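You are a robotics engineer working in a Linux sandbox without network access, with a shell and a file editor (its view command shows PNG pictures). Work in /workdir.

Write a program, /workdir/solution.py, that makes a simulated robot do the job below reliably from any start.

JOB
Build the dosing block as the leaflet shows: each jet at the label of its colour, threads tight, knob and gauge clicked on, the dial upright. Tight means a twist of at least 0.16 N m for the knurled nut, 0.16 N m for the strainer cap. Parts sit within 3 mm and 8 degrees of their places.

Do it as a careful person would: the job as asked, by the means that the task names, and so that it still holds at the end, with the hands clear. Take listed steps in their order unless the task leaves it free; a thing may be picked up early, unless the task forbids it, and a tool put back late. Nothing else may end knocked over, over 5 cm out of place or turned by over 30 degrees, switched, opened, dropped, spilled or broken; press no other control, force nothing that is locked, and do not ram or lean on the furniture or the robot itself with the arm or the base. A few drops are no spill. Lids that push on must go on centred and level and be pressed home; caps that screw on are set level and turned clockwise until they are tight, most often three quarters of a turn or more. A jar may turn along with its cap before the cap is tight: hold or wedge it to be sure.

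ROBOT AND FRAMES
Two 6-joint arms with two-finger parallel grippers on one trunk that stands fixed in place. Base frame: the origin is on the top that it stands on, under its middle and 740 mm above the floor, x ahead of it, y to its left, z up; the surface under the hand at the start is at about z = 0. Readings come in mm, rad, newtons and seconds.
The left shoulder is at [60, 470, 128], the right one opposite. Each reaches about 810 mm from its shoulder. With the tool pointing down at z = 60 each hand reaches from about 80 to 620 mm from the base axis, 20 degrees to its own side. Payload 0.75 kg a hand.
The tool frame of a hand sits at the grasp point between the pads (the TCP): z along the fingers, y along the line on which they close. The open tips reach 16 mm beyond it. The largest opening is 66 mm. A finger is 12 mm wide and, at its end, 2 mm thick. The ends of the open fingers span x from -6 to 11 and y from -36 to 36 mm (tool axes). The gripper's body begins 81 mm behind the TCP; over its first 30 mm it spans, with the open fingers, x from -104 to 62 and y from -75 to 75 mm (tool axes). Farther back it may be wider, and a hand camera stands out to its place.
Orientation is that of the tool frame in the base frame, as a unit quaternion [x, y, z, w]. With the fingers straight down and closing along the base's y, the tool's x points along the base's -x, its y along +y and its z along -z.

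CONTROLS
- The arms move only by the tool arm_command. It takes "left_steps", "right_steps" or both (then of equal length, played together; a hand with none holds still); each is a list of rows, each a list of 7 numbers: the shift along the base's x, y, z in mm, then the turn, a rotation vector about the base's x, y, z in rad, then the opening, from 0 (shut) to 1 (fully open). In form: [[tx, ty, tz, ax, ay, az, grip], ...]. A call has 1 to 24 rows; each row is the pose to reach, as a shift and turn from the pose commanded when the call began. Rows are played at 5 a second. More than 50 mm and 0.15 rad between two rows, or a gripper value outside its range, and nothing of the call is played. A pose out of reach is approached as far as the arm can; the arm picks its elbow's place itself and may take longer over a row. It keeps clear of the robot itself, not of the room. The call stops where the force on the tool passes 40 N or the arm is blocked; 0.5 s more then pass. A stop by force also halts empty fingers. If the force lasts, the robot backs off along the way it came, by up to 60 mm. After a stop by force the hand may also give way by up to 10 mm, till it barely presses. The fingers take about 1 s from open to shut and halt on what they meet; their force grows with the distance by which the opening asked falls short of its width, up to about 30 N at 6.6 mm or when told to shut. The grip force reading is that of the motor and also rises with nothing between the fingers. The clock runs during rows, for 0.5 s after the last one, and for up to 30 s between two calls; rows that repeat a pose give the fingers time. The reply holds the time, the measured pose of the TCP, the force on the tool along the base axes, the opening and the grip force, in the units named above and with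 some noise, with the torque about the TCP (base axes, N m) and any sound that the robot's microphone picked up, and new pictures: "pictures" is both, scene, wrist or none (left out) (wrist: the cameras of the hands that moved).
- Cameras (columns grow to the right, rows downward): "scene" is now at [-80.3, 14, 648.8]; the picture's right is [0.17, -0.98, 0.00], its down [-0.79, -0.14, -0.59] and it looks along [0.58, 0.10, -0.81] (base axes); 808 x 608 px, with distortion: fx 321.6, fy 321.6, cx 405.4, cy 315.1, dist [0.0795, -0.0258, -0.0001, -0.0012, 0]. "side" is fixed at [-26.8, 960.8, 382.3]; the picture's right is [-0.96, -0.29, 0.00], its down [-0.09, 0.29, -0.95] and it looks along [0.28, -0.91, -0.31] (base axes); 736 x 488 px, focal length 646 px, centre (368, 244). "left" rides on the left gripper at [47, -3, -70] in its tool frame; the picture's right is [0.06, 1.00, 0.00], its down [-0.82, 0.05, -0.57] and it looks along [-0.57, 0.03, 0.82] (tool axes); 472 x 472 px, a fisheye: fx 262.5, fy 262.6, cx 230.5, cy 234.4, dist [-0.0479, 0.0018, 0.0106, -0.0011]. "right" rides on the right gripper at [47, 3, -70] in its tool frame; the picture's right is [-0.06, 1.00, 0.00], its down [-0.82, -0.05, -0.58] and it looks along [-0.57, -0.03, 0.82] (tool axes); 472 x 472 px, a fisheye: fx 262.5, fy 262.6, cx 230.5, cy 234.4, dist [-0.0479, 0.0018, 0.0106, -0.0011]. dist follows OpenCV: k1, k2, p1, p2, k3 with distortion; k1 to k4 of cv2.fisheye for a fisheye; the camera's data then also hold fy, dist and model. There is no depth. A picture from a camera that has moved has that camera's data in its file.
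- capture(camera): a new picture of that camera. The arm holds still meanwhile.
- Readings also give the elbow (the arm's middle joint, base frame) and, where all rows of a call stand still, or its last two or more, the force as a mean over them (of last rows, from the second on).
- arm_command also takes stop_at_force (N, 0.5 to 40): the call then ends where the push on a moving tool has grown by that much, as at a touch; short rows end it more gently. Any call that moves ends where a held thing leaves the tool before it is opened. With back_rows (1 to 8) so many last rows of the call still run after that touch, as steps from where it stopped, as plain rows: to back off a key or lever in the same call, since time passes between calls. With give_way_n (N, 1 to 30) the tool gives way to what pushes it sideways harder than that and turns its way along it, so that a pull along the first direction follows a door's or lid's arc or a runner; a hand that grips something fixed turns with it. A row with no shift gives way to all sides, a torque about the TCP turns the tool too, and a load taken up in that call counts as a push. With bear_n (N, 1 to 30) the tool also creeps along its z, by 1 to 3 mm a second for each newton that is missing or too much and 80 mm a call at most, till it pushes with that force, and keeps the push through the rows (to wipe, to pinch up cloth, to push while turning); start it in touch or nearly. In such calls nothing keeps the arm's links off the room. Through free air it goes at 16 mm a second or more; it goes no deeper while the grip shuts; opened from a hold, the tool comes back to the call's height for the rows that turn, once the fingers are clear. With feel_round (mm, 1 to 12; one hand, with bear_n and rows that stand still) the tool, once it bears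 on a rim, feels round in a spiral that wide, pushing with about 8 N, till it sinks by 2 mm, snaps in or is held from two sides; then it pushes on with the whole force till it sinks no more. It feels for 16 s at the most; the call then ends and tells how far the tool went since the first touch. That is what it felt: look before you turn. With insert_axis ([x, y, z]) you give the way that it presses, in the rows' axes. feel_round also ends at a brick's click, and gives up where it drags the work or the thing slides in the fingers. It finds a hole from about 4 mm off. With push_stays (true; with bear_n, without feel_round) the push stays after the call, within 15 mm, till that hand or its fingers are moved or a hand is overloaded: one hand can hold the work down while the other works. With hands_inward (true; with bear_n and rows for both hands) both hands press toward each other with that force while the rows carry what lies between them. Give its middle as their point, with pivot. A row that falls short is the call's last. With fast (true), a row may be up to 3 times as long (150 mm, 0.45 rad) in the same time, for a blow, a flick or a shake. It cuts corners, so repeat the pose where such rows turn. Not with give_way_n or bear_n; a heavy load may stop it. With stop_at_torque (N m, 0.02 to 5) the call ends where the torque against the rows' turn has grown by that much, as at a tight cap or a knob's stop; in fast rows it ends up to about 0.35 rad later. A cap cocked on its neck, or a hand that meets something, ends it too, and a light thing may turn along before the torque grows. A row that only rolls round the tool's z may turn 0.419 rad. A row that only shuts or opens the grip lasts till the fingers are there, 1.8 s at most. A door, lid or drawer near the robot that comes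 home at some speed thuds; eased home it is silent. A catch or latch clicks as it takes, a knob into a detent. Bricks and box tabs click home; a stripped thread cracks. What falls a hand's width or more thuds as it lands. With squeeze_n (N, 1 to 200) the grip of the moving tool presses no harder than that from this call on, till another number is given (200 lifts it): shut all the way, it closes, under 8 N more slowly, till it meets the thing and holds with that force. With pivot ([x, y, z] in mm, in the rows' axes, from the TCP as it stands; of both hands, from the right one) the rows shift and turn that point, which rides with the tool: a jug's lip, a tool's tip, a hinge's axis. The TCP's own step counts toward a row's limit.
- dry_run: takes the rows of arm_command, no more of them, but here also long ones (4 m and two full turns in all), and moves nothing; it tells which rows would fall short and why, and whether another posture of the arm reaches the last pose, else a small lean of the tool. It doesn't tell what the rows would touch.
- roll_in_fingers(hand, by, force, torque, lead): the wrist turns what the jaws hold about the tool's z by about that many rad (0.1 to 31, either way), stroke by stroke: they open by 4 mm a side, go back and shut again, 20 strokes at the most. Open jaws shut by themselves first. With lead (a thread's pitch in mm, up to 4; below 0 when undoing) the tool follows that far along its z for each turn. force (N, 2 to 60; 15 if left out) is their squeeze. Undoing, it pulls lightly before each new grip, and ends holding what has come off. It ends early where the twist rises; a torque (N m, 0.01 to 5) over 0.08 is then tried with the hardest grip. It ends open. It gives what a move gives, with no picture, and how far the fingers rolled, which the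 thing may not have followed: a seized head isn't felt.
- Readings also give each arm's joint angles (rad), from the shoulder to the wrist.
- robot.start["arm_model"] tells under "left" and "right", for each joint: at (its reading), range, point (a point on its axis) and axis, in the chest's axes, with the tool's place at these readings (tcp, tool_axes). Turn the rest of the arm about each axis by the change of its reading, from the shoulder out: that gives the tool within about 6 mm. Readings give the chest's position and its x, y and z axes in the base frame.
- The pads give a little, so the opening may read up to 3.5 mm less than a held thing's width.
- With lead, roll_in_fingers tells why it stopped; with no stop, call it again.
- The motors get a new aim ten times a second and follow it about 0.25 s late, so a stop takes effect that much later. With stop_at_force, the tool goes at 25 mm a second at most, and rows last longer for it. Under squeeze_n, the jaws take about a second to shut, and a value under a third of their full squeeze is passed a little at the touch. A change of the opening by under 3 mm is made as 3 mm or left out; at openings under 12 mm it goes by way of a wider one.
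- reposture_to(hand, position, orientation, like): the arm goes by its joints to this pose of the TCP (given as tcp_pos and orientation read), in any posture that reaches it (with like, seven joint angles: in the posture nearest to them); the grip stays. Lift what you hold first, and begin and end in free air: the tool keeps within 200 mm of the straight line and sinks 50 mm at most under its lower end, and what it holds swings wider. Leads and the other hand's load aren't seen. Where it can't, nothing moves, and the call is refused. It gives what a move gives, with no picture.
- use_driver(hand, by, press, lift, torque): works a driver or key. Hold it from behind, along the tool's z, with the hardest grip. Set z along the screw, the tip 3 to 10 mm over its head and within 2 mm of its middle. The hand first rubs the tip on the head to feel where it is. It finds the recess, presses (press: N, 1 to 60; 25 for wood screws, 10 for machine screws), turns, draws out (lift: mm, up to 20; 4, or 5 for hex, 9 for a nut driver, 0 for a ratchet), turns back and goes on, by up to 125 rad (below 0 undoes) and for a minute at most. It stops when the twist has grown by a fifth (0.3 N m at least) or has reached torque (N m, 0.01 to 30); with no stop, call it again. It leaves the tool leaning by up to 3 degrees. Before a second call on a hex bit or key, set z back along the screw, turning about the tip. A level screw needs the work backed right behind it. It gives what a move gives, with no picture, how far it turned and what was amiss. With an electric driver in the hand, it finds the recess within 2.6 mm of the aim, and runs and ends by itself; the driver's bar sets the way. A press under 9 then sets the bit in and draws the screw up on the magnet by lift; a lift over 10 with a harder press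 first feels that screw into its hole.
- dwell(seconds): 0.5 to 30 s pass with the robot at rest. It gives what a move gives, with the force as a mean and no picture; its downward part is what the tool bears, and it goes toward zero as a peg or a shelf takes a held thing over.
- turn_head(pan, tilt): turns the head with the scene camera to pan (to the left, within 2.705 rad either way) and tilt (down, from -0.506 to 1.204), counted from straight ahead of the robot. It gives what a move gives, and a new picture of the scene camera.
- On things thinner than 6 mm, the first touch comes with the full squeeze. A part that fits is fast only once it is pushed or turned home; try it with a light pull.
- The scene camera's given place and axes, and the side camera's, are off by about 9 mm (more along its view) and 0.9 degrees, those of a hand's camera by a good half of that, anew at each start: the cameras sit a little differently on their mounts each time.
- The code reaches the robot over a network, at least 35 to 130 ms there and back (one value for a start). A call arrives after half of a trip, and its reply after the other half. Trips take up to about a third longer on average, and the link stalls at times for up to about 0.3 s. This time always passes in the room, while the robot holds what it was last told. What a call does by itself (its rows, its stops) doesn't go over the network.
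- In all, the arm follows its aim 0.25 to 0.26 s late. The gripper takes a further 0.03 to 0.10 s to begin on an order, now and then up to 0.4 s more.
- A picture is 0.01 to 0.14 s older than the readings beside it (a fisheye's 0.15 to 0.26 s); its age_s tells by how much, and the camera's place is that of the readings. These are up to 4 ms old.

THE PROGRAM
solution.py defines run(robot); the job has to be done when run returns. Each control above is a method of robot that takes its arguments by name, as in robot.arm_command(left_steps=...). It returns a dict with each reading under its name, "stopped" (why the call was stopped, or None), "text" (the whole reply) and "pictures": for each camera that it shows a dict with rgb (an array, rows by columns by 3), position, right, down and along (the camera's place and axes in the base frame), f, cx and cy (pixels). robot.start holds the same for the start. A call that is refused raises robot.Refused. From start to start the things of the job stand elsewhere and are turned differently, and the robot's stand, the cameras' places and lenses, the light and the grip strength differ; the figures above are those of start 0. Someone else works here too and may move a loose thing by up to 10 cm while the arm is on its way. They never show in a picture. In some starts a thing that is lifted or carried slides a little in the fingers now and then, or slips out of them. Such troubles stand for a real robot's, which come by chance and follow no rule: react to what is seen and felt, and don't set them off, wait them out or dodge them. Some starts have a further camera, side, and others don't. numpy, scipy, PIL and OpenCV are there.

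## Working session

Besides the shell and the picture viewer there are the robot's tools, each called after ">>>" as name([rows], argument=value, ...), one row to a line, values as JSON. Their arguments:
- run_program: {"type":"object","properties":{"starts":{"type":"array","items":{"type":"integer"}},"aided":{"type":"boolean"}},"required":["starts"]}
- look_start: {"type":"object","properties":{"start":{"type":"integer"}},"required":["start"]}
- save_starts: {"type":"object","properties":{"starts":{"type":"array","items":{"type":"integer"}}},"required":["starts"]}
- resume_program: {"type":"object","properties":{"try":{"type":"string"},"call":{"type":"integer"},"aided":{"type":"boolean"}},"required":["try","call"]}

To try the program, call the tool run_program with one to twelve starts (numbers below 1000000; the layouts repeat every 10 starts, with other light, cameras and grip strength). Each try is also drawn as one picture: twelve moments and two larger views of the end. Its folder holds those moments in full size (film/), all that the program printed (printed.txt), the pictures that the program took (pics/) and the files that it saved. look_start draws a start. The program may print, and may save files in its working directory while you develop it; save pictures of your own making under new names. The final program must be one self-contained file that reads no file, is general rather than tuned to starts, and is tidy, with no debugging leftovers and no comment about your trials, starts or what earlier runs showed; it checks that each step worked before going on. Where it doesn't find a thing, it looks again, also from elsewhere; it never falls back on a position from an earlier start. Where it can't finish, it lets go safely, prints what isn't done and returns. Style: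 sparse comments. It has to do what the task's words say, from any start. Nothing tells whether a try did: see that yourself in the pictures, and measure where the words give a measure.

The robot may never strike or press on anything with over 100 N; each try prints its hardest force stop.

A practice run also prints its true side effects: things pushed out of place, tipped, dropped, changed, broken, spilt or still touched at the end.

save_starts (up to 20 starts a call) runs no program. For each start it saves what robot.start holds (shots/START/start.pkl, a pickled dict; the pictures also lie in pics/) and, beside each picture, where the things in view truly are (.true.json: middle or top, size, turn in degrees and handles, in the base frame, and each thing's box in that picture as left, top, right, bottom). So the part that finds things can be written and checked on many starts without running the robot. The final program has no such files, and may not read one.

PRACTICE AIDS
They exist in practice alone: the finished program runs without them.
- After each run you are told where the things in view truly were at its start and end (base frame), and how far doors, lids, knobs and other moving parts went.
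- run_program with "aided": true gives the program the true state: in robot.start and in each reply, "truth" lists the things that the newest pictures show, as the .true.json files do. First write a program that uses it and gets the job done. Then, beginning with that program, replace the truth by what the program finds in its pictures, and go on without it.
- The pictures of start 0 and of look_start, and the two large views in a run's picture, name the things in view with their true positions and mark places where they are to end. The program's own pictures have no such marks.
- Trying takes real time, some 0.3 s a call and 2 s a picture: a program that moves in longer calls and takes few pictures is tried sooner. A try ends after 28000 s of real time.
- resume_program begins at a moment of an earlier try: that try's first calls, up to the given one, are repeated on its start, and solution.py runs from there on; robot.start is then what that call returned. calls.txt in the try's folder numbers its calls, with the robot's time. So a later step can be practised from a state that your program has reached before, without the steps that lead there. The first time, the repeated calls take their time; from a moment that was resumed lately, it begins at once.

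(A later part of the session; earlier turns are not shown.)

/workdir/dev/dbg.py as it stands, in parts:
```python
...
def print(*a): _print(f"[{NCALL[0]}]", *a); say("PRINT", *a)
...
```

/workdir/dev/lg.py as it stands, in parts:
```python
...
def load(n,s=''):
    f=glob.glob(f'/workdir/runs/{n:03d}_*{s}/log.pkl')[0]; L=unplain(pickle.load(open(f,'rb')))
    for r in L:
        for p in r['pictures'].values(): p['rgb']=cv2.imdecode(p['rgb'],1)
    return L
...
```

```bash
cd /workdir/dev; cat p4_job.py | sed -n '520,860p'
```

```text
            hand.travel(hand.leaned(Pose(last.p * [1, 1, 0] + height * EZ, rot(yaw * EZ) @ DOWN), 1.0) or hand.pose)
            view = hand.look()
            _, block = find_block(view, last.p, 130, colours=self.block.colours)
            if block is not None:
                self.block.pose = Pose([*block.pose.p[:2], last.p[2]], rot(bearing(block.pose.R[:, 0]) * EZ))
                if self.bench.see_block(view):
                    return
            self.block.pose = last
        raise Trouble("the dosing block is not to be seen")

    def search(self, kind):
        """Looks round more and more widely, and pauses after each look."""
        yield
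        visited = []
        for lost, point in self.bench.hints[::-1]:
            if lost is kind and len(visited) < 3 and all(apart(point, other) > 60 for other in visited):
                visited.append(point)
                hand = min(self.hands, key=lambda hand: norm(hand.chain.shoulder - point))
                for turn in (0, 2.1, -2.1):
                    yield self.use(hand).look_down(point, bearing(point - hand.chain.shoulder) + turn, kind)
        for hand in sorted(self.hands, key=lambda hand: sum(apart(hand.chain.shoulder, point) for point in visited[:1])):
            for turn, reach in NEAR_VIEWS + FAR_VIEWS:
                yield self.use(hand).survey(turn, reach, kind)
        self.bench.misses.clear()

    def take(self, fitter, step, handed):
        """Finds the step's part and picks it up, or what is in the way of that.
        The more often it has been handed on, the more the fitter is preferred."""
        def effort(hand):
            helper = hand is not fitter
            return hand.effort(thing, helper) + 2 * handed * helper + apart(thing.middle, hand.chain.shoulder) / 250

        def awkwardness(held):
            return min(9, self.spin_for(hand, step, held)[0] / 2) if step.kind is GAUGE and hand is fitter else 0

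        tried = []
        for _ in self.search(step.kind):
            while things := [thing for thing in self.bench.loose
                             if thing.kind is step.kind and count_near(tried, thing) < 1 + (thing.merit > 0.6)]:
                thing = max(things, key=lambda thing: thing.merit)
                hand = sorted(self.hands, key=effort)[count_near(tried, thing)]
                tried.append(thing.middle)
                found = hand.grasp_for(thing)[1] and self.use(hand).inspect(thing, awkwardness)
                if other := found and self.bench.in_the_way(*found):
                    say("in the way", other.kind.name)  #D
                    found = hand.inspect(other) or hand.inspect(found[0], awkwardness)
                if found:
                    return hand.pick(*found)
                if thing.merit > 0.7:
                    self.bench.hints.append((step.kind, thing.middle))
        raise Trouble(f"no {step.kind.name} is to be found within reach")

    def fetch(self, fitter, step):
        """Gets the step's part upright into the fitter's fingers."""
        for handed in range(7):
            for hand in self.hands:
                if hand is fitter and hand.load and hand.load.kind is step.kind and askew(hand.load.pose) < 0.2:
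                    return
                if hand.load:
                    hand.put_down(fitter)
            self.take(fitter, step, handed)
        raise Trouble(f"the {step.kind.name} cannot be gripped upright")

    # ------------------------------------------------------------ fitting

    def tool_for(self, step, held, height, spin):
        """The tool's pose with the part's foot at that height over its place."""
        tops = [pose(done.kind.height * EZ) for done, pose in self.bench.done if done.site is step.site]
        middle = (tops[-1] + step.site) / 2 if tops and not step.fastening else step.site
        return self.block.pose * Pose([middle[0], middle[1], height], rot(spin * EZ)) * held.inv()

    def spin_for(self, hand, step, held):
        """The cost and the angle of the part's turn with which the camera sees the block best."""
        options = []
        for spin in [0.0] if step.kind is GAUGE else SPINS:
            tool = self.tool_for(step, held, step.seat, spin)
            joints = hand.solve(tool, STRAIGHT)
            if joints is not None:
                eye = self.block.pose.inv()(tool(hand.mount.p))
                cost = norm(eye[:2] * [0.6, 1]) / 40 + max(0, abs(joints[5]) - 2.2)
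                cost += 0.4 * max(0, 6 - self.bench.clearance(tool.up(3), step.kind.width + 10))
                options.append((cost + (step.fastening == "screw") * max(0, joints[5] - 0.8), spin))
        return cheapest(options)

    def fitter_for(self, step):
        point = self.block.pose([*step.site[:2], step.seat + step.kind.tips + TIP])
        for elbow, hand in itertools.product((TAUT, STRAIGHT), self.hands):
            if hand.solve(Pose(point, rot(bearing(point - hand.chain.shoulder) * EZ) @ DOWN), elbow) is not None:
                return hand
        raise Trouble("the block is out of reach")

    def foot(self, hand):
        """The height of the held part's foot on the block."""
        return self.block.pose.inv()(hand.pose(hand.load.pose.p))[2]

    def hover_for(self, hand, step):
        """The angle of the held part's turn, and the tool's pose with the part over its place."""
        spin = self.spin_for(hand, step, hand.load.pose)[1]
        if spin is None:
            hand.put_down(hand)
            raise Trouble(f"the {step.kind.name} has to be gripped another way")
        return spin, self.tool_for(step, hand.load.pose, step.clear + 22, spin)

    def insert(self, hand, step):
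        """Sets the held part into its place, and keeps hold of it."""
        spin, hover = self.hover_for(hand, step)
        hand.travel(hover.up(max(0, CRUISE - hover.p[2])))
        if not self.bench.match_block(hand.look(), [hand.carried]):
            self.find_block_again(hand)
            spin, hover = self.hover_for(hand, step)
        hand.travel(hover)
        view = hand.see_load()
        held = hand.load.pose
        if hand.load.score < 0.45 or askew(held) > 0.2:
            hand.put_down(hand)
            raise Trouble(f"the {step.kind.name} has shifted in the fingers")
        if not self.bench.see_block(view, [hand.carried]):
            self.find_block_again(hand)
            raise Trouble("the block has been moved")
        touched = hand.approach(self.tool_for(step, held, step.clear + 3, spin), held.p)
        for height, stride in ((step.entry + 2, 6), (step.entry - 3, 1.5), (step.rest - 6, 3.5)):
            touched = touched or hand.lower(self.tool_for(step, held, height, spin), held.p, stride=stride)
        say("foot", self.block.pose.inv()(hand.pose(held.p)) - [*step.site[:2], step.rest], touched, "drag", hand.drag)  #D
        if touched and hand.holds() and min(step.rest + 3.5, step.entry - 7.5) < self.foot(hand) < step.entry + 4:
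            hand.play(np.zeros((4, 6)), bear_n=8, feel_round=3)
            say("felt", self.foot(hand) - step.rest, hand.reply["text"][:200])  #D
        if not touched or not hand.holds() or self.foot(hand) > step.rest + 3.5:
            raise Trouble(f"the {step.kind.name} did not go into its place")

    def stroke(self, hand, turned, twists):
        """Turns the held part on by one stroke of the wrist. Tells whether it became tight."""
        while hand.joints[5] > 0.2 - WRIST_END:
            angle, free = min(0.9, hand.joints[5] + WRIST_END), np.median(twists)
            late = turned + WRIST_END - hand.joints[5] + angle > THREAD
            feed = -LEAD * angle / (2 * np.pi) + np.clip(0.15 * (hand.force[2] - (2.0 if turned else 5.0)), -0.6, 0.6)
            reply = hand.roll(angle, np.r_[feed * EZ, 0, 0, 0], 0.06 if late else 0.14, stop_at_torque=0.14)
            say(" turn", turned + WRIST_END - hand.joints[5], hand.twist, hand.force, self.foot(hand), hand.pose.axis[:2] * 57.3)  #D
            twists.append(hand.twist)
            nudges = 6 * bool(reply["stopped"])
            while (nudges > 0 or hand.twist > free + 0.1) and hand.joints[5] > -0.25 - WRIST_END:
                before, nudges = hand.twist, nudges - 1
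                hand.roll(0.025 if before < free + TIGHT else 0.005)
                say(" nudge", hand.joints[5], hand.twist, hand.force, self.foot(hand))  #D
                if min(before, hand.twist) > free + TIGHT:
                    say("tight", before, hand.twist, free, "turned", turned + WRIST_END - hand.joints[5], "foot", self.foot(hand))  #D
                    return True
        return False

    def screw(self, hand, step, turned):
        """Turns the part tight, stroke by stroke. A stroke that jams too early is taken back."""
        hand.relax()
        twists, part = [], hand.carried.pose
        start = place = Pose(part(step.kind.tips * EZ) + TIP * EZ, self.block.pose.R @ DOWN)
        for _ in range(9):
            hand.set_gap(step.kind.width + 17)
            hand.unwind(WRIST_END, place)
            twists.append(max(0.03, abs(hand.twist)))
            hand.load.pose = hand.pose.inv() * Pose(place(TIP * EZ) - step.kind.tips * EZ, part.R)
            hand.set_gap(0)
            if not hand.holds():
                break
            hand.bear(2.0 if turned else 5.0)
            tight = self.stroke(hand, turned, twists)
            angle = WRIST_END - hand.joints[5]
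            if tight and turned + angle > THREAD:
                hand.roll(-0.06)
                return
            if tight:
                say("JAM", turned, angle)  #D
                hand.roll(-angle, np.r_[LEAD * angle / (2 * np.pi) * EZ, 0, 0, 0])
            else:
                turned += angle
            place = Pose(start.p + np.clip(hand.pose.p - start.p, [-1.5, -1.5, -7], [1.5, 1.5, 0]), start.R)
        if not hand.shift(np.r_[15 * EZ, 0, 0, 0], 2, stop_at_force=10)["stopped"]:
            raise Trouble(f"the {step.kind.name} does not take on its thread")
        print(f"the {step.kind.name} is on its thread, but did not get tight as it should")

    def press(self, hand, step):
        """Pushes down till the part snaps in, but not much deeper than that takes."""
        start = hand.pose.p[2]
        for _ in range(30):
            if hand.snapped or hand.force[2] > 35 or hand.pose.p[2] < start - step.travel - 3:
                break
            hand.play([[0, 0, -1.5, 0, 0, 0]])
            say(" press", hand.force, hand.pose.p[2] - start, hand.sounds)  #D

    def click(self, hand, step):
        """Pushes the part home: in the grip, and with the shut fingertips if it still has not clicked."""
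        self.press(hand, step)
        hand.release()
        for _ in range(3):
            if not hand.snapped:
                hand.set_gap(0)
                top = self.block.pose([*step.site[:2], step.rest + step.kind.height])
                tool = Pose(top - hand.pose.R @ [PAD, 0, TIP], hand.pose.R)
                if hand.approach(tool.up(4), np.zeros(3)) or hand.lower(tool.up(-6), np.zeros(3), stride=1.5):
                    self.press(hand, step)
                hand.relax()
                hand.move(hand.pose.up(35), 12)

    def seen_in_place(self, hand, step):
        """The part's pose on the block, and whether that is its place. The pose is None if it does not show."""
        seat, pose, points = step.place, None, []
        below = [thing for thing in self.bench.fitted
                 if thing.kind is not step.kind or apart(thing.middle, self.block.pose(step.site)) > 20]
        hand.open()
        for turn in (0, 1.2, -2.4):
            if turn:
                hand.travel(hand.leaned(Pose(hand.pose.p, rot(turn * EZ) @ hand.pose.R)) or hand.pose, hand.pose.p[2] + 20)
            view = hand.look()
            if not self.bench.see_block(view, [Thing(step.kind, self.block.pose * seat)]) and turn:
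                self.find_block_again(hand)
                view = hand.look()
            thing = Thing(step.kind, self.block.pose * seat)
            thing.fit(view, (1.5, 1.5, 3, 0.03, 0.03, 1e-4), (3, 2, 1.5, 1, 0.7), below)
            say("PLACED", step.kind.name, thing.score, (self.block.pose.inv() * thing.pose).minus(seat) * [1, 1, 1, 57.3, 57.3, 57.3])  #D
            remember(things=[(step.kind.name, thing.pose)])  #D
            if thing.score > 0.5:
                pose = self.block.pose.inv() * thing.pose
                points.append(pose.p)
                pose.p = np.median(points, 0)
                if apart(pose.p, seat.p) < 3 and -3 < pose.p[2] - seat.p[2] < 3.7 and pose.tilt < 0.13 and (
                        step.fastening or thing.right_way_round(view)):
                    return pose, True
        return pose, False

    def misplaced(self, step, pose):
        """Notes where to look for a part that does not sit rightly."""
        self.bench.hints.append((step.kind, self.block.pose(step.site)))
        if pose is not None:
            self.bench.loose.append(Thing(step.kind, self.block.pose * pose, 1.0))
        return Trouble(f"the {step.kind.name} does not sit rightly in its place")

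    def tighten(self, hand, step):
        """Screws the part on, and goes on with that if the pictures show it out of its place."""
        for again in range(3):
            self.screw(hand, step, THREAD * bool(again))
            self.bench.done.append((step, step.place))
            hand.release()
            pose, placed = self.seen_in_place(hand, step)
            if placed or pose is None or again == 2:
                break
            self.bench.done.pop()
            part = self.block.pose * Pose([*step.site[:2], pose.p[2]])
            hand.set_gap(step.kind.width + 17)
            hand.approach(Pose(part((step.kind.tips + TIP) * EZ), swing(hand.pose.axis, -EZ) @ hand.pose.R), np.zeros(3))
            hand.load = Thing(step.kind, hand.pose.inv() * part)
        if not placed:
            print(f"the pictures do not confirm the {step.kind.name}'s place")

    def clip_on(self, hand, step):
        """Clicks the part on. If it then sits wrongly, it counts as loose, to be taken off and set anew."""
        self.bench.done.append((step, step.place))
        self.click(hand, step)
        pose, placed = self.seen_in_place(hand, step)
        placed = placed and (step.kind is not GAUGE or abs(bearing(pose.R[:, 0])) < 0.11)
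        if not placed and (pose is not None or not hand.snapped):
            self.bench.done.pop()
            raise self.misplaced(step, pose)
        if not placed:
            print(f"the pictures do not confirm the {step.kind.name}'s place")
        if not hand.snapped:
            print(f"the {step.kind.name} was pressed home, but no click was heard")

    def leave(self, hand, step):
        """Lets go of a part that sits loosely, and checks it."""
        hand.release()
        pose, placed = self.seen_in_place(hand, step)
        if not placed:
            raise self.misplaced(step, pose)
        self.bench.done.append((step, pose))

    def fit_next(self, attempt):
        for step in self.remaining[:1]:
            hand = self.fitter_for(step)
            for other in self.hands:
                other.liking = 1.5 * np.sin(2.2 * attempt)
            if hand.load and attempt % 2 == 0:
                hand.put_down(hand)
            if attempt % 4 == 2:
                self.find_block_again(self.use(hand))
            self.fetch(hand, step)
            hand.sounds = ""
            self.insert(self.use(hand), step)
            checkpoint(self)  #D
            {"screw": self.tighten, "click": self.clip_on, None: self.leave}[step.fastening](hand, step)

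    def recover(self):
        """Gets the hands clear of the work, with what they still hold."""
        for hand in self.hands:
            if hand.load:
                hand.set_gap(0)
                if not hand.holds():
                    self.bench.hints.append((hand.load.kind, hand.pose.p))
                    hand.load = None
            if not hand.load and hand.grip == 0:
                hand.set_gap(hand.gap + 12)
            hand.rise(CRUISE)

    def persist(self, action, tries):
        for attempt in range(tries):
            try:
                if attempt:
                    self.recover()
                return action(attempt)
            except Exception as trouble:
                if not isinstance(trouble, Trouble): print(traceback.format_exc())  #D
                print(f"attempt {attempt + 1}: {trouble}")
            if any(hand.stretched for hand in self.hands):
                break
        raise Trouble("gave up")

    def withdraw(self, _):
        self.recover()
        for hand in self.hands:
            if hand.load:
                self.use(hand).put_down(hand)
        for hand in self.hands:
            hand.park()

    def work(self):
        try:
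            self.persist(self.prepare, 4)
            while self.remaining:
                checkpoint(self)  #D
                self.persist(self.fit_next, 12)
        except Trouble:
            print("not done:", ", ".join(step.kind.name for step in self.remaining) if self.bench else "everything")
        try:
            self.persist(self.withdraw, 4)
        except Trouble:
            print("the hands could not be withdrawn")


def run(robot):
    Job(robot).work()
```

```bash
cd /workdir/dev; cat p3_parts.py; cat build.py dbg.py xs.py lg.py; ls /workdir /workdir/tries 2>/dev/null | tail -30
```

```text
# ---------------------------------------------------------------- parts

@dataclass(frozen=True)
class Kind:
    """A round part, from its foot up."""
    name: str
    layers: tuple      # radius, bottom, top
    rings: tuple       # further visible circles: radius, height
    hue: tuple         # ranges for the colour of its upper face
    saturation: tuple
    value: tuple       # relative to the surroundings
    face: int          # the layer that has this face
    held: int          # the layer that is gripped
    tips: float        # height of the fingertips when gripping
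    bore: float = 0.0  # radius of the opening in its foot
    leans: tuple = (1.57,)  # tilts at which it can lie
    side: object = None     # the piece whose colour tells it when it has fallen
    bevel: float = None     # height of an edge that hardly shows

    @property
    def height(self):
        return max([top for _, _, top in self.layers] + [z for _, z in self.rings])

    @property
    def radius(self):
        return max(radius for radius, _, _ in self.layers)

    @property
    def width(self):
        return 2 * self.layers[self.held][0]

    @property
    def slack(self):
        """A tilt from which it safely rocks back onto its foot."""
        return 0.4 * np.arctan(2 * self.layers[0][0] / self.height)

    def likeness(self, rgb, level):
        hsv = cv2.cvtColor(rgb.clip(0, 235).reshape(-1, 1, 3), cv2.COLOR_RGB2HSV).reshape(rgb.shape)
        hue, saturation, value = (hsv[..., 0] + 60) % 360 - 60, hsv[..., 1], rgb.max(-1)
        margins = [np.minimum(x - low, high - x) / soft for x, (low, high), soft in
                   ((hue, self.hue, 5), (saturation, self.saturation, 0.08), (value / level, self.value, 0.12))]
        return np.clip(np.min(margins, 0) + 0.5, 0, 1)


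ANY, VIVID, PALE, BRIGHT = (-99, 999), (0.3, 9), (-9, 0.2), (1.0, 99)
BRASS = (30, 52)
VALVE = Kind("check valve", ((9.5, 0, 13.7), (12.45, 13.7, 26)), ((6.35, 26),), ANY, PALE, BRIGHT, 1, 1, 16.5,
             leans=(1.4, 1.57))
JETS = {colour: Kind(colour + " jet", ((5.5, 0, 6.5), (8.75, 6.5, 17)), ((1.0, 17),), hue, VIVID, ANY, 1, 1, 9.0)
        for colour, hue in (("red", (-30, 12)), ("green", (95, 160)), ("blue", (198, 245)))}
TAIL = Kind("hose tail", ((12.75, 0, 13), (5.25, 13, 43)), ((3.45, 43),), BRASS, (0.4, 9), ANY, 0, 1, 17.0,
            bore=9.2, leans=(1.57, 1.86))
NUT = Kind("knurled nut", ((19.3, 0, 38),), ((6.9, 38),), ANY, (-9, 0.45), (-9, 1.0), 0, 0, 14.0, bore=15.5)
STRAINER = Kind("mesh strainer", ((9.85, 0, 40),), ((9.85, 8.5), (9.85, 36.4)), ANY, PALE, BRIGHT, 0, 0, 22.0,
                side=Kind("band", ((9.85, 0, 8.5),), (), ANY, PALE, (0.85, 99), 0, 0, 0.0))
CAP = Kind("strainer cap", ((18.9, 0, 40.8),), ((16.0, 44),), (160, 195), VIVID, ANY, 0, 0, 17.0, bore=15.6)
KNOB = Kind("flow knob", ((16.9, 0, 18.6),), ((15.1, 21),), (44, 68), (0.4, 9), ANY, 0, 0, 7.0, bore=4.3)
GAUGE = Kind("gauge", ((4.45, 0, 11.2), (8.95, 11.2, 17), (21.95, 18.8, 37.2)), ((20.9, 17), (20.05, 38), (1.3, 38)),
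             ANY, PALE, BRIGHT, 2, 2, 21.0, leans=(1.57, 0.8), bevel=18.8,
             side=Kind("stem", ((6.0, 0, 17),), (), BRASS, (0.4, 9), ANY, 0, 0, 0.0))
PROPPED = (0.5, 1.1, 2.05, 2.65)  # further tilts, of a thing that leans on something
KINDS = [VALVE, *JETS.values(), TAIL, NUT, STRAINER, CAP, KNOB, GAUGE]


class Thing:
    def __init__(self, kind, pose, score=0.0):
        self.kind, self.pose, self.score = kind, pose, score

    @property
    def middle(self):
        return self.pose(self.kind.height / 2 * EZ)

    @property
    def lowest(self):
        rise = self.pose.axis[2]
        return self.pose.p[2] + min(z * rise - radius * np.sqrt(max(0, 1 - rise ** 2))
                                    for radius, *ends in self.kind.layers for z in ends)

    @property
    def merit(self):
        return self.score - 0.06 * (self.pose.tilt > 0.2) - 0.05 * (self.pose.tilt > 2.9)

    def shows_dial(self, view):
        return self.kind is GAUGE and unit(view.pose.p - self.middle) @ self.pose.axis > 0.4

    def outline(self, view, others=()):
        eye, parts = self.pose.inv()(view.pose.p), []
        for radius, bottom, top in self.kind.layers:
            parts += [circle(z * EZ, radius, count=int(12 + 1.6 * radius)) for z in (bottom, top) if z != self.kind.bevel]
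            for side in (1, -1) if norm(eye[:2]) > radius else ():
                out = heading(bearing(eye) + side * np.arccos(radius / norm(eye[:2])))
                parts.append(line(radius * out + bottom * EZ, radius * out + top * EZ, out, int(1 + (top - bottom) / 2.5)))
        parts += [circle(z * EZ, radius, count=int(8 + radius)) for radius, z in self.kind.rings]
        if self.kind.bore:
            parts.append(circle(np.zeros(3), self.kind.bore, LIGHTER, int(8 + 2 * self.kind.bore)))
        edges = Edges.join(parts).moved(self.pose)
        covered = hidden(edges.points, view.pose.p, self.pose, self.kind.layers, -0.25)
        if eye[2] < self.kind.height:
            covered |= self.pose.inv()(edges.points)[:, 2] > max(self.kind.height, self.kind.layers[-1][2] + 0.2) - 0.1
        for other in others:
            if other is not self:
                covered |= hidden(edges.points, view.pose.p, other.pose, other.kind.layers, 0.5)
        edges = edges.only(~covered)
        cells = np.round(view.project(edges.points) / (1.5 * view.scale(self.middle))) @ [1, 1j]
        return edges.only(np.unique(cells, return_index=True)[1])

    def fit(self, view, spread, reaches, others=(), enough=0.45):
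        """Moves the thing to where the picture shows it. The reaches are in mm."""
        if self.shows_dial(view):
            self.pose, self.score = match_dial(view, self.pose, spread, round(2 * reaches[0]))
            return
        sharp = view.scale(self.middle)
        match = align(view, self.outline(view, others), self.middle, spread, [max(1.5, mm * sharp) for mm in reaches])
        score = match.score * min(1, match.seen / enough)
        self.pose, self.score = match.motion * self.pose, score ** 0.7 if self.kind is GAUGE else score

    def snap(self, view, reach):
        """Shifts the thing level to where its outline matches best."""
        points, along = self.outline(view).data[:, :2].transpose(1, 0, 2)
        uv = view.project(points)
        phase = -np.exp(2j * np.angle((view.project(points + 0.1 * along) - uv) @ [1, 1j]))
        shifts = grid(np.zeros(3), reach, 1.25).reshape(-1, 3)
        moved = uv + (view.project(self.middle + shifts) - view.project(self.middle))[:, None]
        scores = sample(view.slopes, moved).reshape(len(shifts), -1) @ np.c_[phase.real, phase.imag].ravel() / len(uv)
        self.pose, self.score = Pose(self.pose.p + shifts[scores.argmax()], self.pose.R), scores.max()

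    def turn_over(self):
        self.pose = self.pose * Pose(self.kind.height * EZ, DOWN)

    def band_at_foot(self, view):
        """For a strainer: 1 if its wide band shows at its foot, -1 if at its head, 0 if the picture cannot tell."""
        eye = self.pose.inv()(view.pose.p) - self.kind.height / 2 * EZ
        if view.scale(self.middle) * norm(unit(eye)[:2]) < 0.6:
            return 0
        side = self.kind.radius * np.array([heading(bearing(eye) + turn) for turn in np.linspace(-0.6, 0.6, 9)])
        foot, low, high, head = (view.colours(self.pose(side + z * EZ)).min(1).mean() for z in (6, 12, 28, 33.5))
        return int(0.8 * foot * high > low * head) - int(0.8 * low * head > foot * high)

    def right_way_round(self, view):
        """Whether the end that faces the camera is dark where it is open, and only there.
        A strainer tells by its bands. From above its ends look alike, so a standing one counts as upright."""
        kind, eye = self.kind, self.pose.inv()(view.pose.p)
        end = (eye[2] > 0) * kind.height * EZ

        def light(radius):
            return np.median(view.colours(self.pose(circle(end, radius).points)).sum(1))

        if kind is STRAINER:
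            return self.pose.tilt < 0.2 or self.pose.tilt < 2.9 and self.band_at_foot(view) > 0
        if kind in (VALVE, *JETS.values()) and abs(unit(eye)[2]) > 0.6 and view.scale(self.middle) > 1.4:
            darkest = view.colours(self.pose(grid(end, 1.5, 0.5))).sum(-1).min()
            return (darkest < 0.88 * light(kind.rings[0][0] + 2.3)) == (eye[2] > 0)
        if kind not in (NUT, CAP, KNOB) or -0.3 * norm(eye) < eye[2] < kind.height + 0.3 * norm(eye):
            return True
        dark = 0.7 * light((kind.bore + kind.radius) / 2)
        if eye[2] < 0:
            return light(0.7 * kind.bore) < dark
        return light(0.7 * kind.bore) > dark and (kind is not NUT or light(3) < dark)

    def refine(self, view, others):
        if self.pose.tilt < 0.2:
            self.fit(view, (2, 2, 3, 0.03, 0.03, 1e-4), (1.5, 1, 0.7), others)
        else:
            self.fit(view, (2, 2, 2, 0.05, 0.05, 0.05), (1.5, 1, 0.7), others)
            ray = self.middle - view.pose.p
            self.pose = Pose(self.pose.p + ray * max(0, -self.lowest) / ray[2], self.pose.R)

    def colour_share(self, view):
        """How much of its upper face, or of its side if it lies, has its kind's colour."""
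        face_up = self.pose.tilt < 0.2 or self.shows_dial(view)
        kind = self.kind if face_up else self.kind.side or self.kind
        radius, bottom, top = kind.layers[kind.face]
        if face_up or abs(self.pose.axis[2]) > 0.9 and kind is self.kind:
            points = self.pose(circle((top if self.pose.axis[2] > 0 else bottom) * EZ, 0.78 * radius).points)
        else:
            toward = unit(view.pose.p - self.middle + 100 * EZ)
            toward = unit(toward - self.pose.axis * (toward @ self.pose.axis))
            points = np.array([self.pose(z * EZ) + radius * rot(self.pose.axis * turn) @ toward
                               for z in np.linspace(bottom + 1.5, top - 1.5, 6) for turn in (-0.5, 0, 0.5)])
        rgb = view.colours(points[view.sees(points)]) if view.sees(points).sum() > 8 else np.zeros((1, 3), np.float32)
        glare = 0.4 * (kind.hue is BRASS) * (rgb[:, :2].min(1) > view.level)
        return float(np.maximum(kind.likeness(rgb, view.level), glare).mean())


def patches(view, kind, points):
    """How much a round or distinct patch of the kind's colour and size shows at each point of a grid."""
    step, radius = norm(points[0, 1] - points[0, 0]), kind.layers[kind.face][0]
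    seen, rgb = view.sees(points).astype(np.float32), view.colours(points)
    offsets = grid(np.zeros(3), step * np.ceil((radius + 7) / step), step) @ [1, 1j, 0]

    def mean(values, inner, outer, weight=1.0):
        ring = ((abs(offsets) >= inner) & (abs(offsets) <= outer)).astype(np.float32)
        return cv2.filter2D(values * seen, -1, ring * weight) / np.maximum(cv2.filter2D(seen, -1, ring), 0.7 * ring.sum())

    like = kind.likeness(rgb, view.level)
    slope, phase = edge_directions(rgb, 0.003), np.exp(2j * np.angle(offsets))
    roundness = sum(mean(part(slope), radius - 1.2, radius + 1.2, part(phase)) for part in (np.real, np.imag))
    return mean(like, 0.5 * radius, radius) * (roundness + 0.5) - 0.5 * mean(like, radius + 1.5, radius + 7)


def tilted(tilts):
    return [rot(heading(spin) * tilt) for spin in SPINS for tilt in tilts]


def settle(view, trials):
    """The likeliest of these roughly placed things, fitted to the picture."""
    for thing in trials:
        thing.snap(view, 1.25 * round(4 + 0.4 * thing.kind.radius))
    trials = sorted(trials, key=lambda trial: -trial.score)[:8]
    for thing in trials:
        level = abs(thing.pose.axis[2]) > 0.99
        thing.fit(view, (2, 2, 2, 1e-4, 1e-4, 1e-4) if level else (2, 2, 2, 0.05, 0.05, 0.15), (3, 2))
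        if thing.score > 0.2:
            thing.fit(view, (2, 2, 4, 0.03, 0.03, 1e-4) if level else (2, 2, 3, 0.08, 0.08, 0.1), (2, 1.5, 1, 0.7),
                      enough=0.6 if thing.pose.tilt < 0.2 else 0.85)
    return trials


def detect(view, kind, centre, half, floor, allowed, fallen=False):
    """The things of this kind that the picture shows round the centre, where it is allowed."""
    def places(piece, height):
        points = grid(np.r_[centre[:2], floor + height], half + 2 * kind.radius, 1.5)
        merit = patches(view, piece, points)
        peaks = (merit == cv2.dilate(merit, np.ones((11, 11)))) & (merit > 0.2)
        ranked = points[peaks][np.argsort(-merit[peaks])]
        return [(piece, p) for p in ranked if apart(p, centre) < half and allowed(p)][:6 + 3 * fallen]

    def guess(piece, place, R):
        thing, ray = Thing(kind, Pose(R=R)), place - view.pose.p
        patch = thing.pose(np.mean(piece.layers[piece.face][1:]) * EZ)
        thing.pose.p = place + (patch[2] - thing.lowest + floor - place[2]) * ray / ray[2] - patch
        return thing

    def likely(candidates, turns, least):
        return [thing for piece, place in candidates for thing in settle(view, [guess(piece, place, R) for R in turns])
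                if thing.score > least and -7 - 0.015 * view.pose.p[2] * fallen < thing.lowest - floor < 12
                and thing.colour_share(view) > 0.42 and thing.right_way_round(view)]

    least = 0.5 if kind.saturation is VIVID else 0.58
    candidates = places(kind, kind.layers[kind.face][2])
    found = likely(candidates, [np.eye(3)], least)
    if fallen and not any(thing.score > 0.75 and thing.pose.tilt < 0.12 for thing in found):
        if kind.side:
            candidates = [*filter(None, itertools.chain(*itertools.zip_longest(candidates, places(kind.side, kind.radius))))]
        candidates = [(piece, place) for piece, place in candidates if apart(place, view.pose.p) < 0.9 * view.pose.p[2]]
        meshed = kind is STRAINER and view.pose.p[2] < 200  # from close by, the mesh's lines spoil the outline
        found += likely(candidates, [DOWN], least + 0.05)
        found += likely(candidates, tilted(kind.leans), least + (-0.08 if meshed else 0.05))
        found = found or likely(candidates[:4], tilted(PROPPED), least + 0.12)
    return found


def standard(values):
    return unit(values - values.mean())


DIAL = np.linalg.norm(grid(np.zeros(3), 20, 0.5), axis=-1) < 19


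@functools.cache
def dial_print(blur, degrees):
    """The ink on the gauge's dial, at two pixels to a millimetre."""
    def at(radius, mark):
        return np.round(200 + 10 * radius * heading(np.radians(222 - 22 * mark))[:2] * [1, -1]).astype(int)

    ink = np.zeros((401, 401), np.uint8)
    for mark in range(13):
        cv2.line(ink, at(16.1, mark), at(18.5, mark), 255, 6)
    for text, middle in [(str(bar), at(11.6, 2 * bar)) for bar in range(7)] + [("bar", np.array([200, 306]))]:
        size = np.array(cv2.getTextSize(text, cv2.FONT_HERSHEY_SIMPLEX, 2, 1)[0])
        cv2.putText(ink, text, middle - size * [1, -1] // 2, cv2.FONT_HERSHEY_SIMPLEX, 2, 255, 8)
    cv2.line(ink, at(0, 0), at(14, 0), 255, 10)
    cv2.circle(ink, at(0, 0), 16, 255, -1)
    ink = cv2.warpAffine(ink, cv2.getRotationMatrix2D((200, 200), degrees, 1), ink.shape)
    ink = np.sqrt(cv2.GaussianBlur(ink.astype(np.float32), (0, 0), 10 * blur)[::-5, ::5] + 20)
    ink[DIAL], ink[~DIAL] = standard(ink[DIAL]), 0
    return ink


def match_dial(view, pose, spread, reach):
    """The gauge's pose by the print on its dial, with y toward the dial's top, and how well that matches."""
    top = GAUGE.height * EZ
    blur = round(float(np.hypot(0.45, 1.1 / view.scale(pose(top)))) * 4) / 4

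    def marks(pose, half=20):
        light = np.log(view.colours(pose(grid(top, half, 0.5)))[..., 1] + 20)
        dark = cv2.morphologyEx(light, cv2.MORPH_BLACKHAT, cv2.getStructuringElement(cv2.MORPH_ELLIPSE, (11, 11)))
        return np.sqrt(cv2.GaussianBlur(dark, (0, 0), 0.7) + 0.02)

    patch, options = marks(pose, 20 + reach), []
    for degrees in range(0, 360, 6):
        _, score, _, corner = cv2.minMaxLoc(cv2.matchTemplate(patch, dial_print(blur, degrees), cv2.TM_CCORR))
        options.append((-score, Pose([*(np.array(corner) / 2 - reach), 0], rot(np.radians(degrees) * EZ))))
    start, scale = pose * cheapest(options)[1], np.r_[spread[:5], 0.1]

    def moved(x):
        return about(start(top), np.r_[(x * scale)[:5], 0]) * start * Pose(R=rot(x[5] * scale[5] * EZ))

    def misfit(x):
        return standard(marks(moved(x))[DIAL]) - dial_print(blur, 0)[DIAL]

    x, steps = np.zeros(6), np.diag(np.minimum([0.15, 0.15, 0.5, 0.02, 0.02, 0.01] / scale, 1))
    if norm(misfit(x)) > 1.1:
        return pose, 0.0
    for _ in range(6):
        slope = np.array([(misfit(x + step) - misfit(x - step)) / (2 * step.sum()) for step in steps]).T
        x = np.linalg.solve(slope.T @ slope + 0.002 * np.eye(6), slope.T @ (slope @ x - misfit(x)))
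    return moved(x), 1 - norm(misfit(x)) ** 2 / 2
import sys,re,glob
# build.py [final|debug] [extra files...]
mode=sys.argv[1]; src=''.join(open(f).read() for f in sorted(glob.glob('/workdir/dev/p[0-9]_*.py')))
if mode=='final':
    src=''.join(l for l in src.splitlines(True) if not l.rstrip().endswith('#D'))
    open('/workdir/solution.py','w').write(src)
else:
    lib=src+'\nnp.set_printoptions(suppress=True,linewidth=220,precision=2)\ndef say(*a):\n    if VERBOSE: print(*[np.round(x,2) if isinstance(x,(float,np.ndarray)) else x for x in a])\nVERBOSE=True\ndef remember(**k): pass\n'
    open('/workdir/dev/lib.py','w').write(lib)
    if mode=='debug':
        extra=[open(f).read() for f in sys.argv[2:]]
        open('/workdir/solution.py','w').write(src+'\n\n'+'\n'.join(extra)+open('/workdir/dev/dbg.py').read())
print(len(src.splitlines()),'lines')


# ---- debugging
import pickle, time, traceback, zlib
np.set_printoptions(suppress=True, linewidth=220, precision=2)
LOG = []
NCALL = [0]
def say(*a):
    if isinstance(a[0], str) and len(a[0]) - len(a[0].lstrip()) > globals().get("LOUD", 0): return
    with open("say.txt", "a") as f: _print(f"[{NCALL[0]}]", *[np.round(x, 2) if isinstance(x, (float, np.ndarray)) else x for x in a], file=f)
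import builtins; _print = builtins.print
def print(*a): _print(f"[{NCALL[0]}]", *a); say("PRINT", *a)
class Spy:
    def __init__(s, robot): s._r = robot; s.start = robot.start; s.Refused = robot.Refused; s.keep("start", {}, robot.start)
    def keep(s, name, k, r):
        r2 = dict(r); r2["pictures"] = {n: dict(p, rgb=cv2.imencode(".png", p["rgb"])[1]) for n, p in (r.get("pictures") or {}).items()}
        LOG.append(dict(r2, call=name, args=k, n=NCALL[0]))
    def __getattr__(s, name):
        def f(**k):
            r = getattr(s._r, name)(**k); NCALL[0] += 1; s.keep(name, k, r)
            if r.get("stopped"): say("STOPPED", r["stopped"])
            if "out of reach" in r.get("text", ""): say("SHORT")
            return r
        return f
def remember(**k): LOG[-1].update({n: copy.deepcopy(v) for n, v in k.items()})
def plain(x):
    if isinstance(x, Pose): return ("Pose", x.p, x.R)
    if isinstance(x, dict): return {k: plain(v) for k, v in x.items()}
    if isinstance(x, (list, tuple)): return [plain(v) for v in x]
    return x
_look = Arm.look
def look(self):
    v = _look(self); remember(side=self.side, cam=v.pose, tool=self.pose, mount=self.mount, gain=self.gain, errors=self.errors); return v
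Arm.look = look
class Freezer(pickle.Pickler):
    def persistent_id(s, o):
        if isinstance(o, type) and o.__module__ == Pose.__module__: return ("class", o.__name__)
        if isinstance(o, Kind): return ("kind", o.name)
        if isinstance(o, Step): return ("step", [x is o for x in s.job.steps].index(True), s.job.block.colours)
        if isinstance(o, Spy): return ("robot",)
        if isinstance(o, dict) and "text" in o and "pictures" in o: return ("reply",)
class Thawer(pickle.Unpickler):
    def persistent_load(s, p):
        if p[0] == "class": return globals()[p[1]]
        if p[0] == "kind": return [k for k in KINDS if k.name == p[1]][0]
        if p[0] == "step":
            s.steps = s.steps or plan(p[2]); return s.steps[p[1]]
        return s.robot if p[0] == "robot" else s.robot.start
def checkpoint(job):
    if not globals().get("SAVE"): return
    with open(f"state_{NCALL[0]}.pkl", "wb") as f:
        p = Freezer(f); p.job = job; p.dump(job)
    say("checkpoint", len(job.bench.done))
def restore(robot, path):
    t = Thawer(open(path, "rb")); t.robot, t.steps = robot, None; job = t.load(); job.steps = t.steps or plan(job.block.colours)
    NCALL[0] = int(path.split("_")[-1][:-4]); return job
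_run = run
def run(robot):
    t = time.time()
    try: _run(Spy(robot))
    except Exception: print(traceback.format_exc())
    pickle.dump(plain(LOG), open("log.pkl", "wb")); print("calls", NCALL[0], "real", round(time.time() - t), "cpu", round(time.process_time()), "sim", LOG[-1].get("time_s"))
SAVE=True
LOUD=1
import pickle,glob,numpy as np,cv2,sys
from lib import *
from cam import sheet
def unplain(x):
    if isinstance(x,tuple) and len(x)==3 and isinstance(x[0],str) and x[0]=='Pose': return Pose(x[1],x[2])
    if isinstance(x,dict): return {k:unplain(v) for k,v in x.items()}
    if isinstance(x,list): return [unplain(v) for v in x]
    return x
def load(n,s=''):
    f=glob.glob(f'/workdir/runs/{n:03d}_*{s}/log.pkl')[0]; L=unplain(pickle.load(open(f,'rb')))
    for r in L:
        for p in r['pictures'].values(): p['rgb']=cv2.imdecode(p['rgb'],1)
    return L
def view(r):
    v=View(r['pictures'][r['side']],r['gain']); h=v.at(r['mount'])
    v.free[int(v.middle[1]+0.45*v.focal[1]):]=0
    for side in (1,-1):
        c=h.project(finger_hull(r[r['side']+'_opening']-1.5,side,np.arange(-1,70,5)))
        cv2.fillConvexPoly(v.free,cv2.convexHull(c.round().astype(np.int32)),0)
    return v.at(r['cam'])
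def draw(v,edges=(),k=2,mask=False,crop=None):
    im=cv2.resize(v.rgb.clip(0,255).astype('u1'),None,fx=k,fy=k,interpolation=cv2.INTER_CUBIC)
    if mask:
        m=cv2.resize(v.free,None,fx=k,fy=k)<.5; im[m]=im[m]*.7+[60,0,60]
    for i,e in enumerate(edges):
        P=e.points if hasattr(e,'points') else e
        for u in v.project(P): cv2.circle(im,tuple(int(x) for x in ((u+.5)*k-.5).round()),1,[(255,0,255),(0,255,255),(255,0,0),(0,255,0)][i%4],-1)
    if crop is not None:
        c,h=crop; u=(v.project(c)*k).astype(int); h*=k; im=np.pad(im,((h,h),(h,h),(0,0)))[max(u[1],0):max(u[1],0)+2*h,max(u[0],0):max(u[0],0)+2*h]
    return im
class Rb:
    def __init__(s,st): s.start=st
/workdir:
dev
pics
runs
shots
solution.py
start0
```

```bash
cd /workdir/runs; ls | tail -40 | tr '\n' ' '; echo; grep -h "put down" 03[3-9]*/say.txt | wc -l; grep "put down" 03[3-9]*/say.txt | awk '{print}' | sed 's/say.txt://' | python3 -c "
import sys,re
rows=[]
for l in sys.stdin:
    n=[float(x) for x in re.findall(r'-?\d+\.\d*',l.split('put down')[1])]
    rows.append((l.split('/')[0],l.split(']')[0].split('[')[1],n))
import numpy as np
st=[(r[2][2],r[0],r[1],round(np.hypot(r[2][3],r[2][4]),1)) for r in rows if r[2][5]>55]
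st.sort()
print(len(st)); print(np.percentile([s[0] for s in st],[0,5,25,50,75,90,95,100]).round(1)); print(st[-25:])
"
```

```text
033_start69 034_start60 034_start61 034_start62 034_start63 034_start64 034_start65 034_start68 034_start69 035_start61 035_start62 035_start63 035_start64 035_start65 035_start66 035_start67 035_start68 036_start170 036_start171 036_start172 036_start173 036_start174 036_start175 036_start176 036_start177 036_start178 036_start179 037_start175 038_start170 038_start171 038_start173 038_start175 038_start176 038_start178 039_start170 039_start171 039_start172 039_start174 039_start176 039_start177 
511
406
[-5.1 -1.2  0.   1.1  2.3  5.6  6.   9.4]
[(5.87, '034_start64', '1435', np.float64(0.3)), (5.87, '034_start68', '1098', np.float64(0.4)), (5.9, '034_start64', '1617', np.float64(0.3)), (5.92, '034_start65', '1288', np.float64(0.2)), (5.98, '034_start64', '1465', np.float64(0.0)), (6.01, '034_start64', '1526', np.float64(0.1)), (6.02, '034_start64', '1371', np.float64(0.3)), (6.03, '035_start65', '807', np.float64(10.3)), (6.04, '034_start64', '1588', np.float64(0.1)), (6.04, '034_start68', '1197', np.float64(0.1)), (6.1, '035_start68', '1086', np.float64(14.2)), (6.17, '039_start171', '124', np.float64(0.4)), (6.29, '034_start69', '155', np.float64(16.0)), (6.31, '034_start68', '1397', np.float64(0.2)), (6.45, '034_start68', '1034', np.float64(0.4)), (6.51, '034_start68', '1128', np.float64(0.1)), (6.61, '034_start68', '937', np.float64(0.4)), (6.64, '035_start63', '527', np.float64(0.3)), (6.66, '034_start63', '405', np.float64(15.4)), (6.66, '034_start68', '1001', np.float64(0.1)), (6.85, '035_start65', '604', np.float64(14.0)), (6.97, '033_start65', '1000', np.float64(0.1)), (7.07, '038_start171', '242', np.float64(0.2)), (7.14, '034_start68',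 '1065', np.float64(0.1)), (9.42, '039_start176', '84', np.float64(0.3))]
```

```bash
cd /workdir/dev; export OMP_NUM_THREADS=1 OPENBLAS_NUM_THREADS=1; python build.py lib; cat /workdir/runs/039_start176/say.txt | sed -n '1,60p' | cut -c1-220; python - <<'E'
from lg import *
L=load(39,'176')
for r in L[70:90]:
    a=r['args']; s=[k for k in a if k.endswith('_steps')]
    side=s[0][:-6] if s else 'right'
    print(r['n'],r['call'],side,np.array(r[side+'_tcp_pos']),np.array(r[side+'_ft_force']),r[side+'_opening'],np.array(a[s[0]][-1][:3]) if s else '',r.get('stopped'))
E
```

```text
1906 lines
[4] calibration picture 0.95
[4] fit 0.07 [ -0.51   6.44  12.41 -51.78  27.14   6.84  -0.63  -0.37] [ 0.   -0.   -0.01] [-0.1   0.05  0.25 -0.42  0.09 -0.02 -9.3   4.49  0.   -0.    0.   -0.57]
[6] calibration picture 0.93
[6] fit 0.11 [ -0.4   -2.46  21.36 -50.96  29.92  30.33   0.78  -1.14] [ 0.   -0.   -0.06] [  0.11  -1.59   1.95  -0.35   0.07  -0.07 -12.49   6.21   0.    -0.     0.     0.83]
[8] calibration picture 0.9
[8] fit 0.24 [ -0.29  -1.91   8.83 -49.27  44.17  33.72  -0.09   1.28] [ 0. -0.  0.] [ -0.59  -0.34   5.9   -0.38  -0.06  -0.1  -11.12   5.85  -0.    -0.     0.01   1.09]
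[10] calibration picture 0.88
[10] fit 0.62 [ -0.38   3.84   3.65 -50.62  44.22  33.22   1.04  -0.09] [ 0.   -0.   -0.35] [ -1.18  -0.66   4.98  -0.42   0.03  -0.07 -10.28   5.1    0.01  -0.01   0.02   1.02]
[12] calibration picture 0.82
[12] fit 0.68 [ -0.52   0.74   7.76 -51.42  42.85  21.93   0.6    0.7 ] [ 0.   -0.   -0.28] [ -1.83  -0.54   4.89  -0.43   0.22  -0.06 -10.46   5.88   0.01  -0.01   0.04   0.36]
[14] calibration picture 0.96
[14] fit 0.73 [ -0.36  -0.04  10.15 -51.55  41.45  19.15   0.97   1.68] [ 0.   -0.   -0.26] [ -1.98  -0.44   4.75  -0.42   0.3   -0.05 -10.63   5.96   0.01  -0.02   0.05   0.17]
[16] calibration picture 0.89
[16] fit 0.71 [ -0.36  -1.35  11.21 -51.93  41.2   20.08   0.23   1.94] [ 0.   -0.   -0.22] [ -2.14  -0.43   4.75  -0.41   0.33  -0.06 -10.57   6.17   0.01  -0.03   0.06   0.22]
[19] calibration picture 0.87
[19] fit 0.71 [ -0.32  -1.79  10.72 -52.08  41.6   20.8   -0.79   1.96] [ 0.   -0.   -0.21] [ -2.21  -0.55   4.67  -0.44   0.35  -0.06 -10.56   6.2    0.01  -0.03   0.07   0.26]
[19] fingers 1.0 [ 0.06  0.15 -1.27 -0.01  0.02  0.63]
[19] fit 0.7 [ -0.33   0.2    6.27 -51.94  41.91  11.8    0.02  -0.95] [ 0.  -0.   0.3] [ -2.25  -0.97   5.42  -0.44   0.35  -0.6  -10.26   5.6   -0.01  -0.05   0.06   0.28]
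[22]  observed [('check valve', 398, 364, 15, 0.91, 0.0), ('check valve', 398, 301, 17, 0.88, 0.0)]
[24]  observed [('red jet', 303, 363, 11, 1.0, 0.0), ('green jet', 324, 300, 10, 1.0, 0.0), ('hose tail', 225, 298, 25, 0.98, 0.0), ('check valve', 398, 425, 15, 0.96, 0.0), ('check valve', 398, 363, 15, 0.95, 0.0), ('ch
[26]  observed [('red jet', 302, 362, 9, 0.98, 0.0), ('blue jet', 266, 487, 9, 0.96, 0.0), ('hose tail', 172, 315, 24, 0.94, 0.0), ('hose tail', 224, 297, 25, 0.93, 0.0), ('check valve', 397, 362, 14, 0.92, 0.0), ('check
[28]  observed [('green jet', 321, 299, 9, 1.0, 0.0), ('red jet', 301, 363, 11, 0.96, 0.0), ('blue jet', 267, 487, 10, 0.93, 0.0), ('check valve', 396, 363, 16, 0.92, 0.0), ('check valve', 395, 425, 17, 0.88, 0.0), ('hos
[32] calibration picture 0.94
[32] fit 0.09 [ -5.99  -9.08  -6.16  29.91  46.71 -24.52   1.13   0.21] [ 0.06 -0.01  0.09] [-0.72 -1.49 -2.1  -0.33  0.14 -0.06 -0.02  0.   -0.    0.   -0.   -0.01]
[34] calibration picture 0.91
[34] fit 0.32 [-11.63   9.54 -37.63  26.59  57.07 -29.1   -0.81   1.62] [0.28 0.49 0.3 ] [ 3.9   1.47 -4.16 -0.7   0.15 -0.11 -0.07 -0.12 -0.01  0.01 -0.01 -0.01]
[36] calibration picture 0.92
[36] fit 0.67 [ -6.36  10.48 -23.15  22.65  41.33 -24.02  -2.05   0.41] [0.69 1.33 0.82] [ 6.15  0.47 -9.49 -0.66 -0.14 -0.07 -0.17 -0.31 -0.03  0.03 -0.03 -0.03]
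[38] calibration picture 0.93
[38] fit 0.74 [ -4.52   4.29  -7.31  19.93  33.45 -22.06   2.19  -2.39] [1.45 2.56 0.86] [ 6.25  0.32 -8.53 -0.72 -0.18 -0.06 -0.33 -0.52 -0.03  0.02 -0.05 -0.07]
[40] calibration picture 0.85
[40] fit 0.72 [ -2.7    3.49  -8.82  19.91  35.71 -19.09   1.81  -3.25] [2.42 2.75 1.05] [ 5.91  0.9  -8.23 -0.63 -0.06 -0.05 -0.5  -0.54 -0.04  0.02 -0.09 -0.16]
[42] calibration picture 0.97
[42] fit 0.7 [ -2.69   2.67  -6.62  20.69  34.71 -18.72   2.61  -3.64] [2.8  2.83 1.  ] [ 5.61  1.33 -8.06 -0.56  0.01 -0.05 -0.54 -0.55 -0.04  0.02 -0.12 -0.19]
[44] calibration picture 0.93
[44] fit 0.69 [ -2.27   1.44  -5.27  20.44  33.83 -18.39   2.59  -3.67] [2.97 2.76 1.03] [ 5.48  1.32 -7.78 -0.59  0.04 -0.04 -0.56 -0.54 -0.04  0.01 -0.13 -0.2 ]
[47] calibration picture 0.86
[47] fit 0.64 [ -2.2    1.04  -4.92  20.45  33.88 -18.31   2.38  -3.54] [3.04 2.83 1.02] [ 5.43  1.31 -7.82 -0.59  0.05 -0.04 -0.57 -0.55 -0.04  0.01 -0.13 -0.21]
[47] fingers 1.0 [-0.15 -0.23 -0.67 -0.06 -0.03 -0.13]
[47] fit 0.61 [ -2.19   1.09  -5.25  20.44  33.74 -19.73   2.56  -3.91] [2.99 2.7  1.23] [ 5.43  1.44 -7.45 -0.58  0.05  0.04 -0.57 -0.53 -0.05  0.02 -0.14 -0.21]
[51]  observed [('knurled nut', 401, -238, 27, 1.0, 0.0), ('knurled nut', 401, -101, 23, 0.98, 0.0), ('knurled nut', 401, -169, 25, 0.98, 0.0), ('mesh strainer', 325, -108, 22, 0.85, 0.0), ('strainer cap', 327, -220, 27,
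[53]  observed [('flow knob', 158, -156, 12, 0.93, 0.0), ('gauge', 251, -214, 27, 0.91, 0.0), ('knurled nut', 404, -236, 21, 0.89, 0.0), ('strainer cap', 327, -218, 26, 0.89, 0.0), ('knurled nut', 403, -167, 22, 0.89, 0.
[55]  observed [('gauge', 252, -207, 22, 0.91, 0.0)]
[57]  observed [('knurled nut', 401, -235, 23, 0.99, 0.0), ('strainer cap', 325, -218, 27, 0.96, 0.0)]
[57] loose [('hose tail', 172, 315, 2), ('hose tail', 224, 297, 3), ('green jet', 321, 299, 1), ('red jet', 301, 363, 2), ('blue jet', 267, 487, 1), ('check valve', 396, 363, 3), ('check valve', 395, 425, 4), ('hose tail
[60]  observed [('knurled nut', 402, -169, 24, 0.85, 0.0), ('mesh strainer', 327, -109, 25, 0.73, 0.0)]
[61] seen mesh strainer [ 327.55 -108.5     6.1 ] 3.25 0.8 -0.05
[67] gripped 18.4 [ 0.26  0.38 37.55] short -0.42
[70] spot [142.5 -45.    1. ] [0. 0. 1.] -1.24
[73] held [0.65, 0.67, 0.54, 0.67, 0.58, 0.72, 0.7, 0.37, 0.57] 0.4 [-0.54 -0.34 36.97] moved [-0.8  -0.34 -0.58  0.42 -3.43  0.  ] axis [  6.97   0.42 -56.87]
[73]  observed []
[84] put down [142.76 -44.38   9.42] [-0.13 -0.23 57.3 ]
[90]  observed [('flow knob', 163, -158, 13, 0.93, 0.0), ('mesh strainer', 140, -74, 10, 0.76, 1.6)]
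[91] seen mesh strainer [142.99 -53.96   9.85] 88.81 0.73 -9.64
[95]  observed [('flow knob', 163, -158, 14, 0.91, 0.0), ('mesh strainer', 139, -74, 11, 0.81, 1.6)]
[96] seen mesh strainer [142.72 -53.8   10.66] 89.47 0.81 -9.55
[105] gripped 18.4 [22.54  0.02  7.99] short -0.16
[108] spot [122.5  -53.51  10.85] [1. 0. 0.] -0.13
[111] held [0.49, 0.35, 0.29, 0.44, 0.43, 0.46, 0.41, 0.4, 0.32] 0.39 [24.01  0.11  5.36] moved [ 1.46  0.11 -2.63 -0.    1.38  0.  ] axis [-57.29  -0.     0.93]
[111]  observed []Traceback (most recent call last):
  File "<stdin>", line 6, in <module>
KeyError: 'right_tcp_pos'
```

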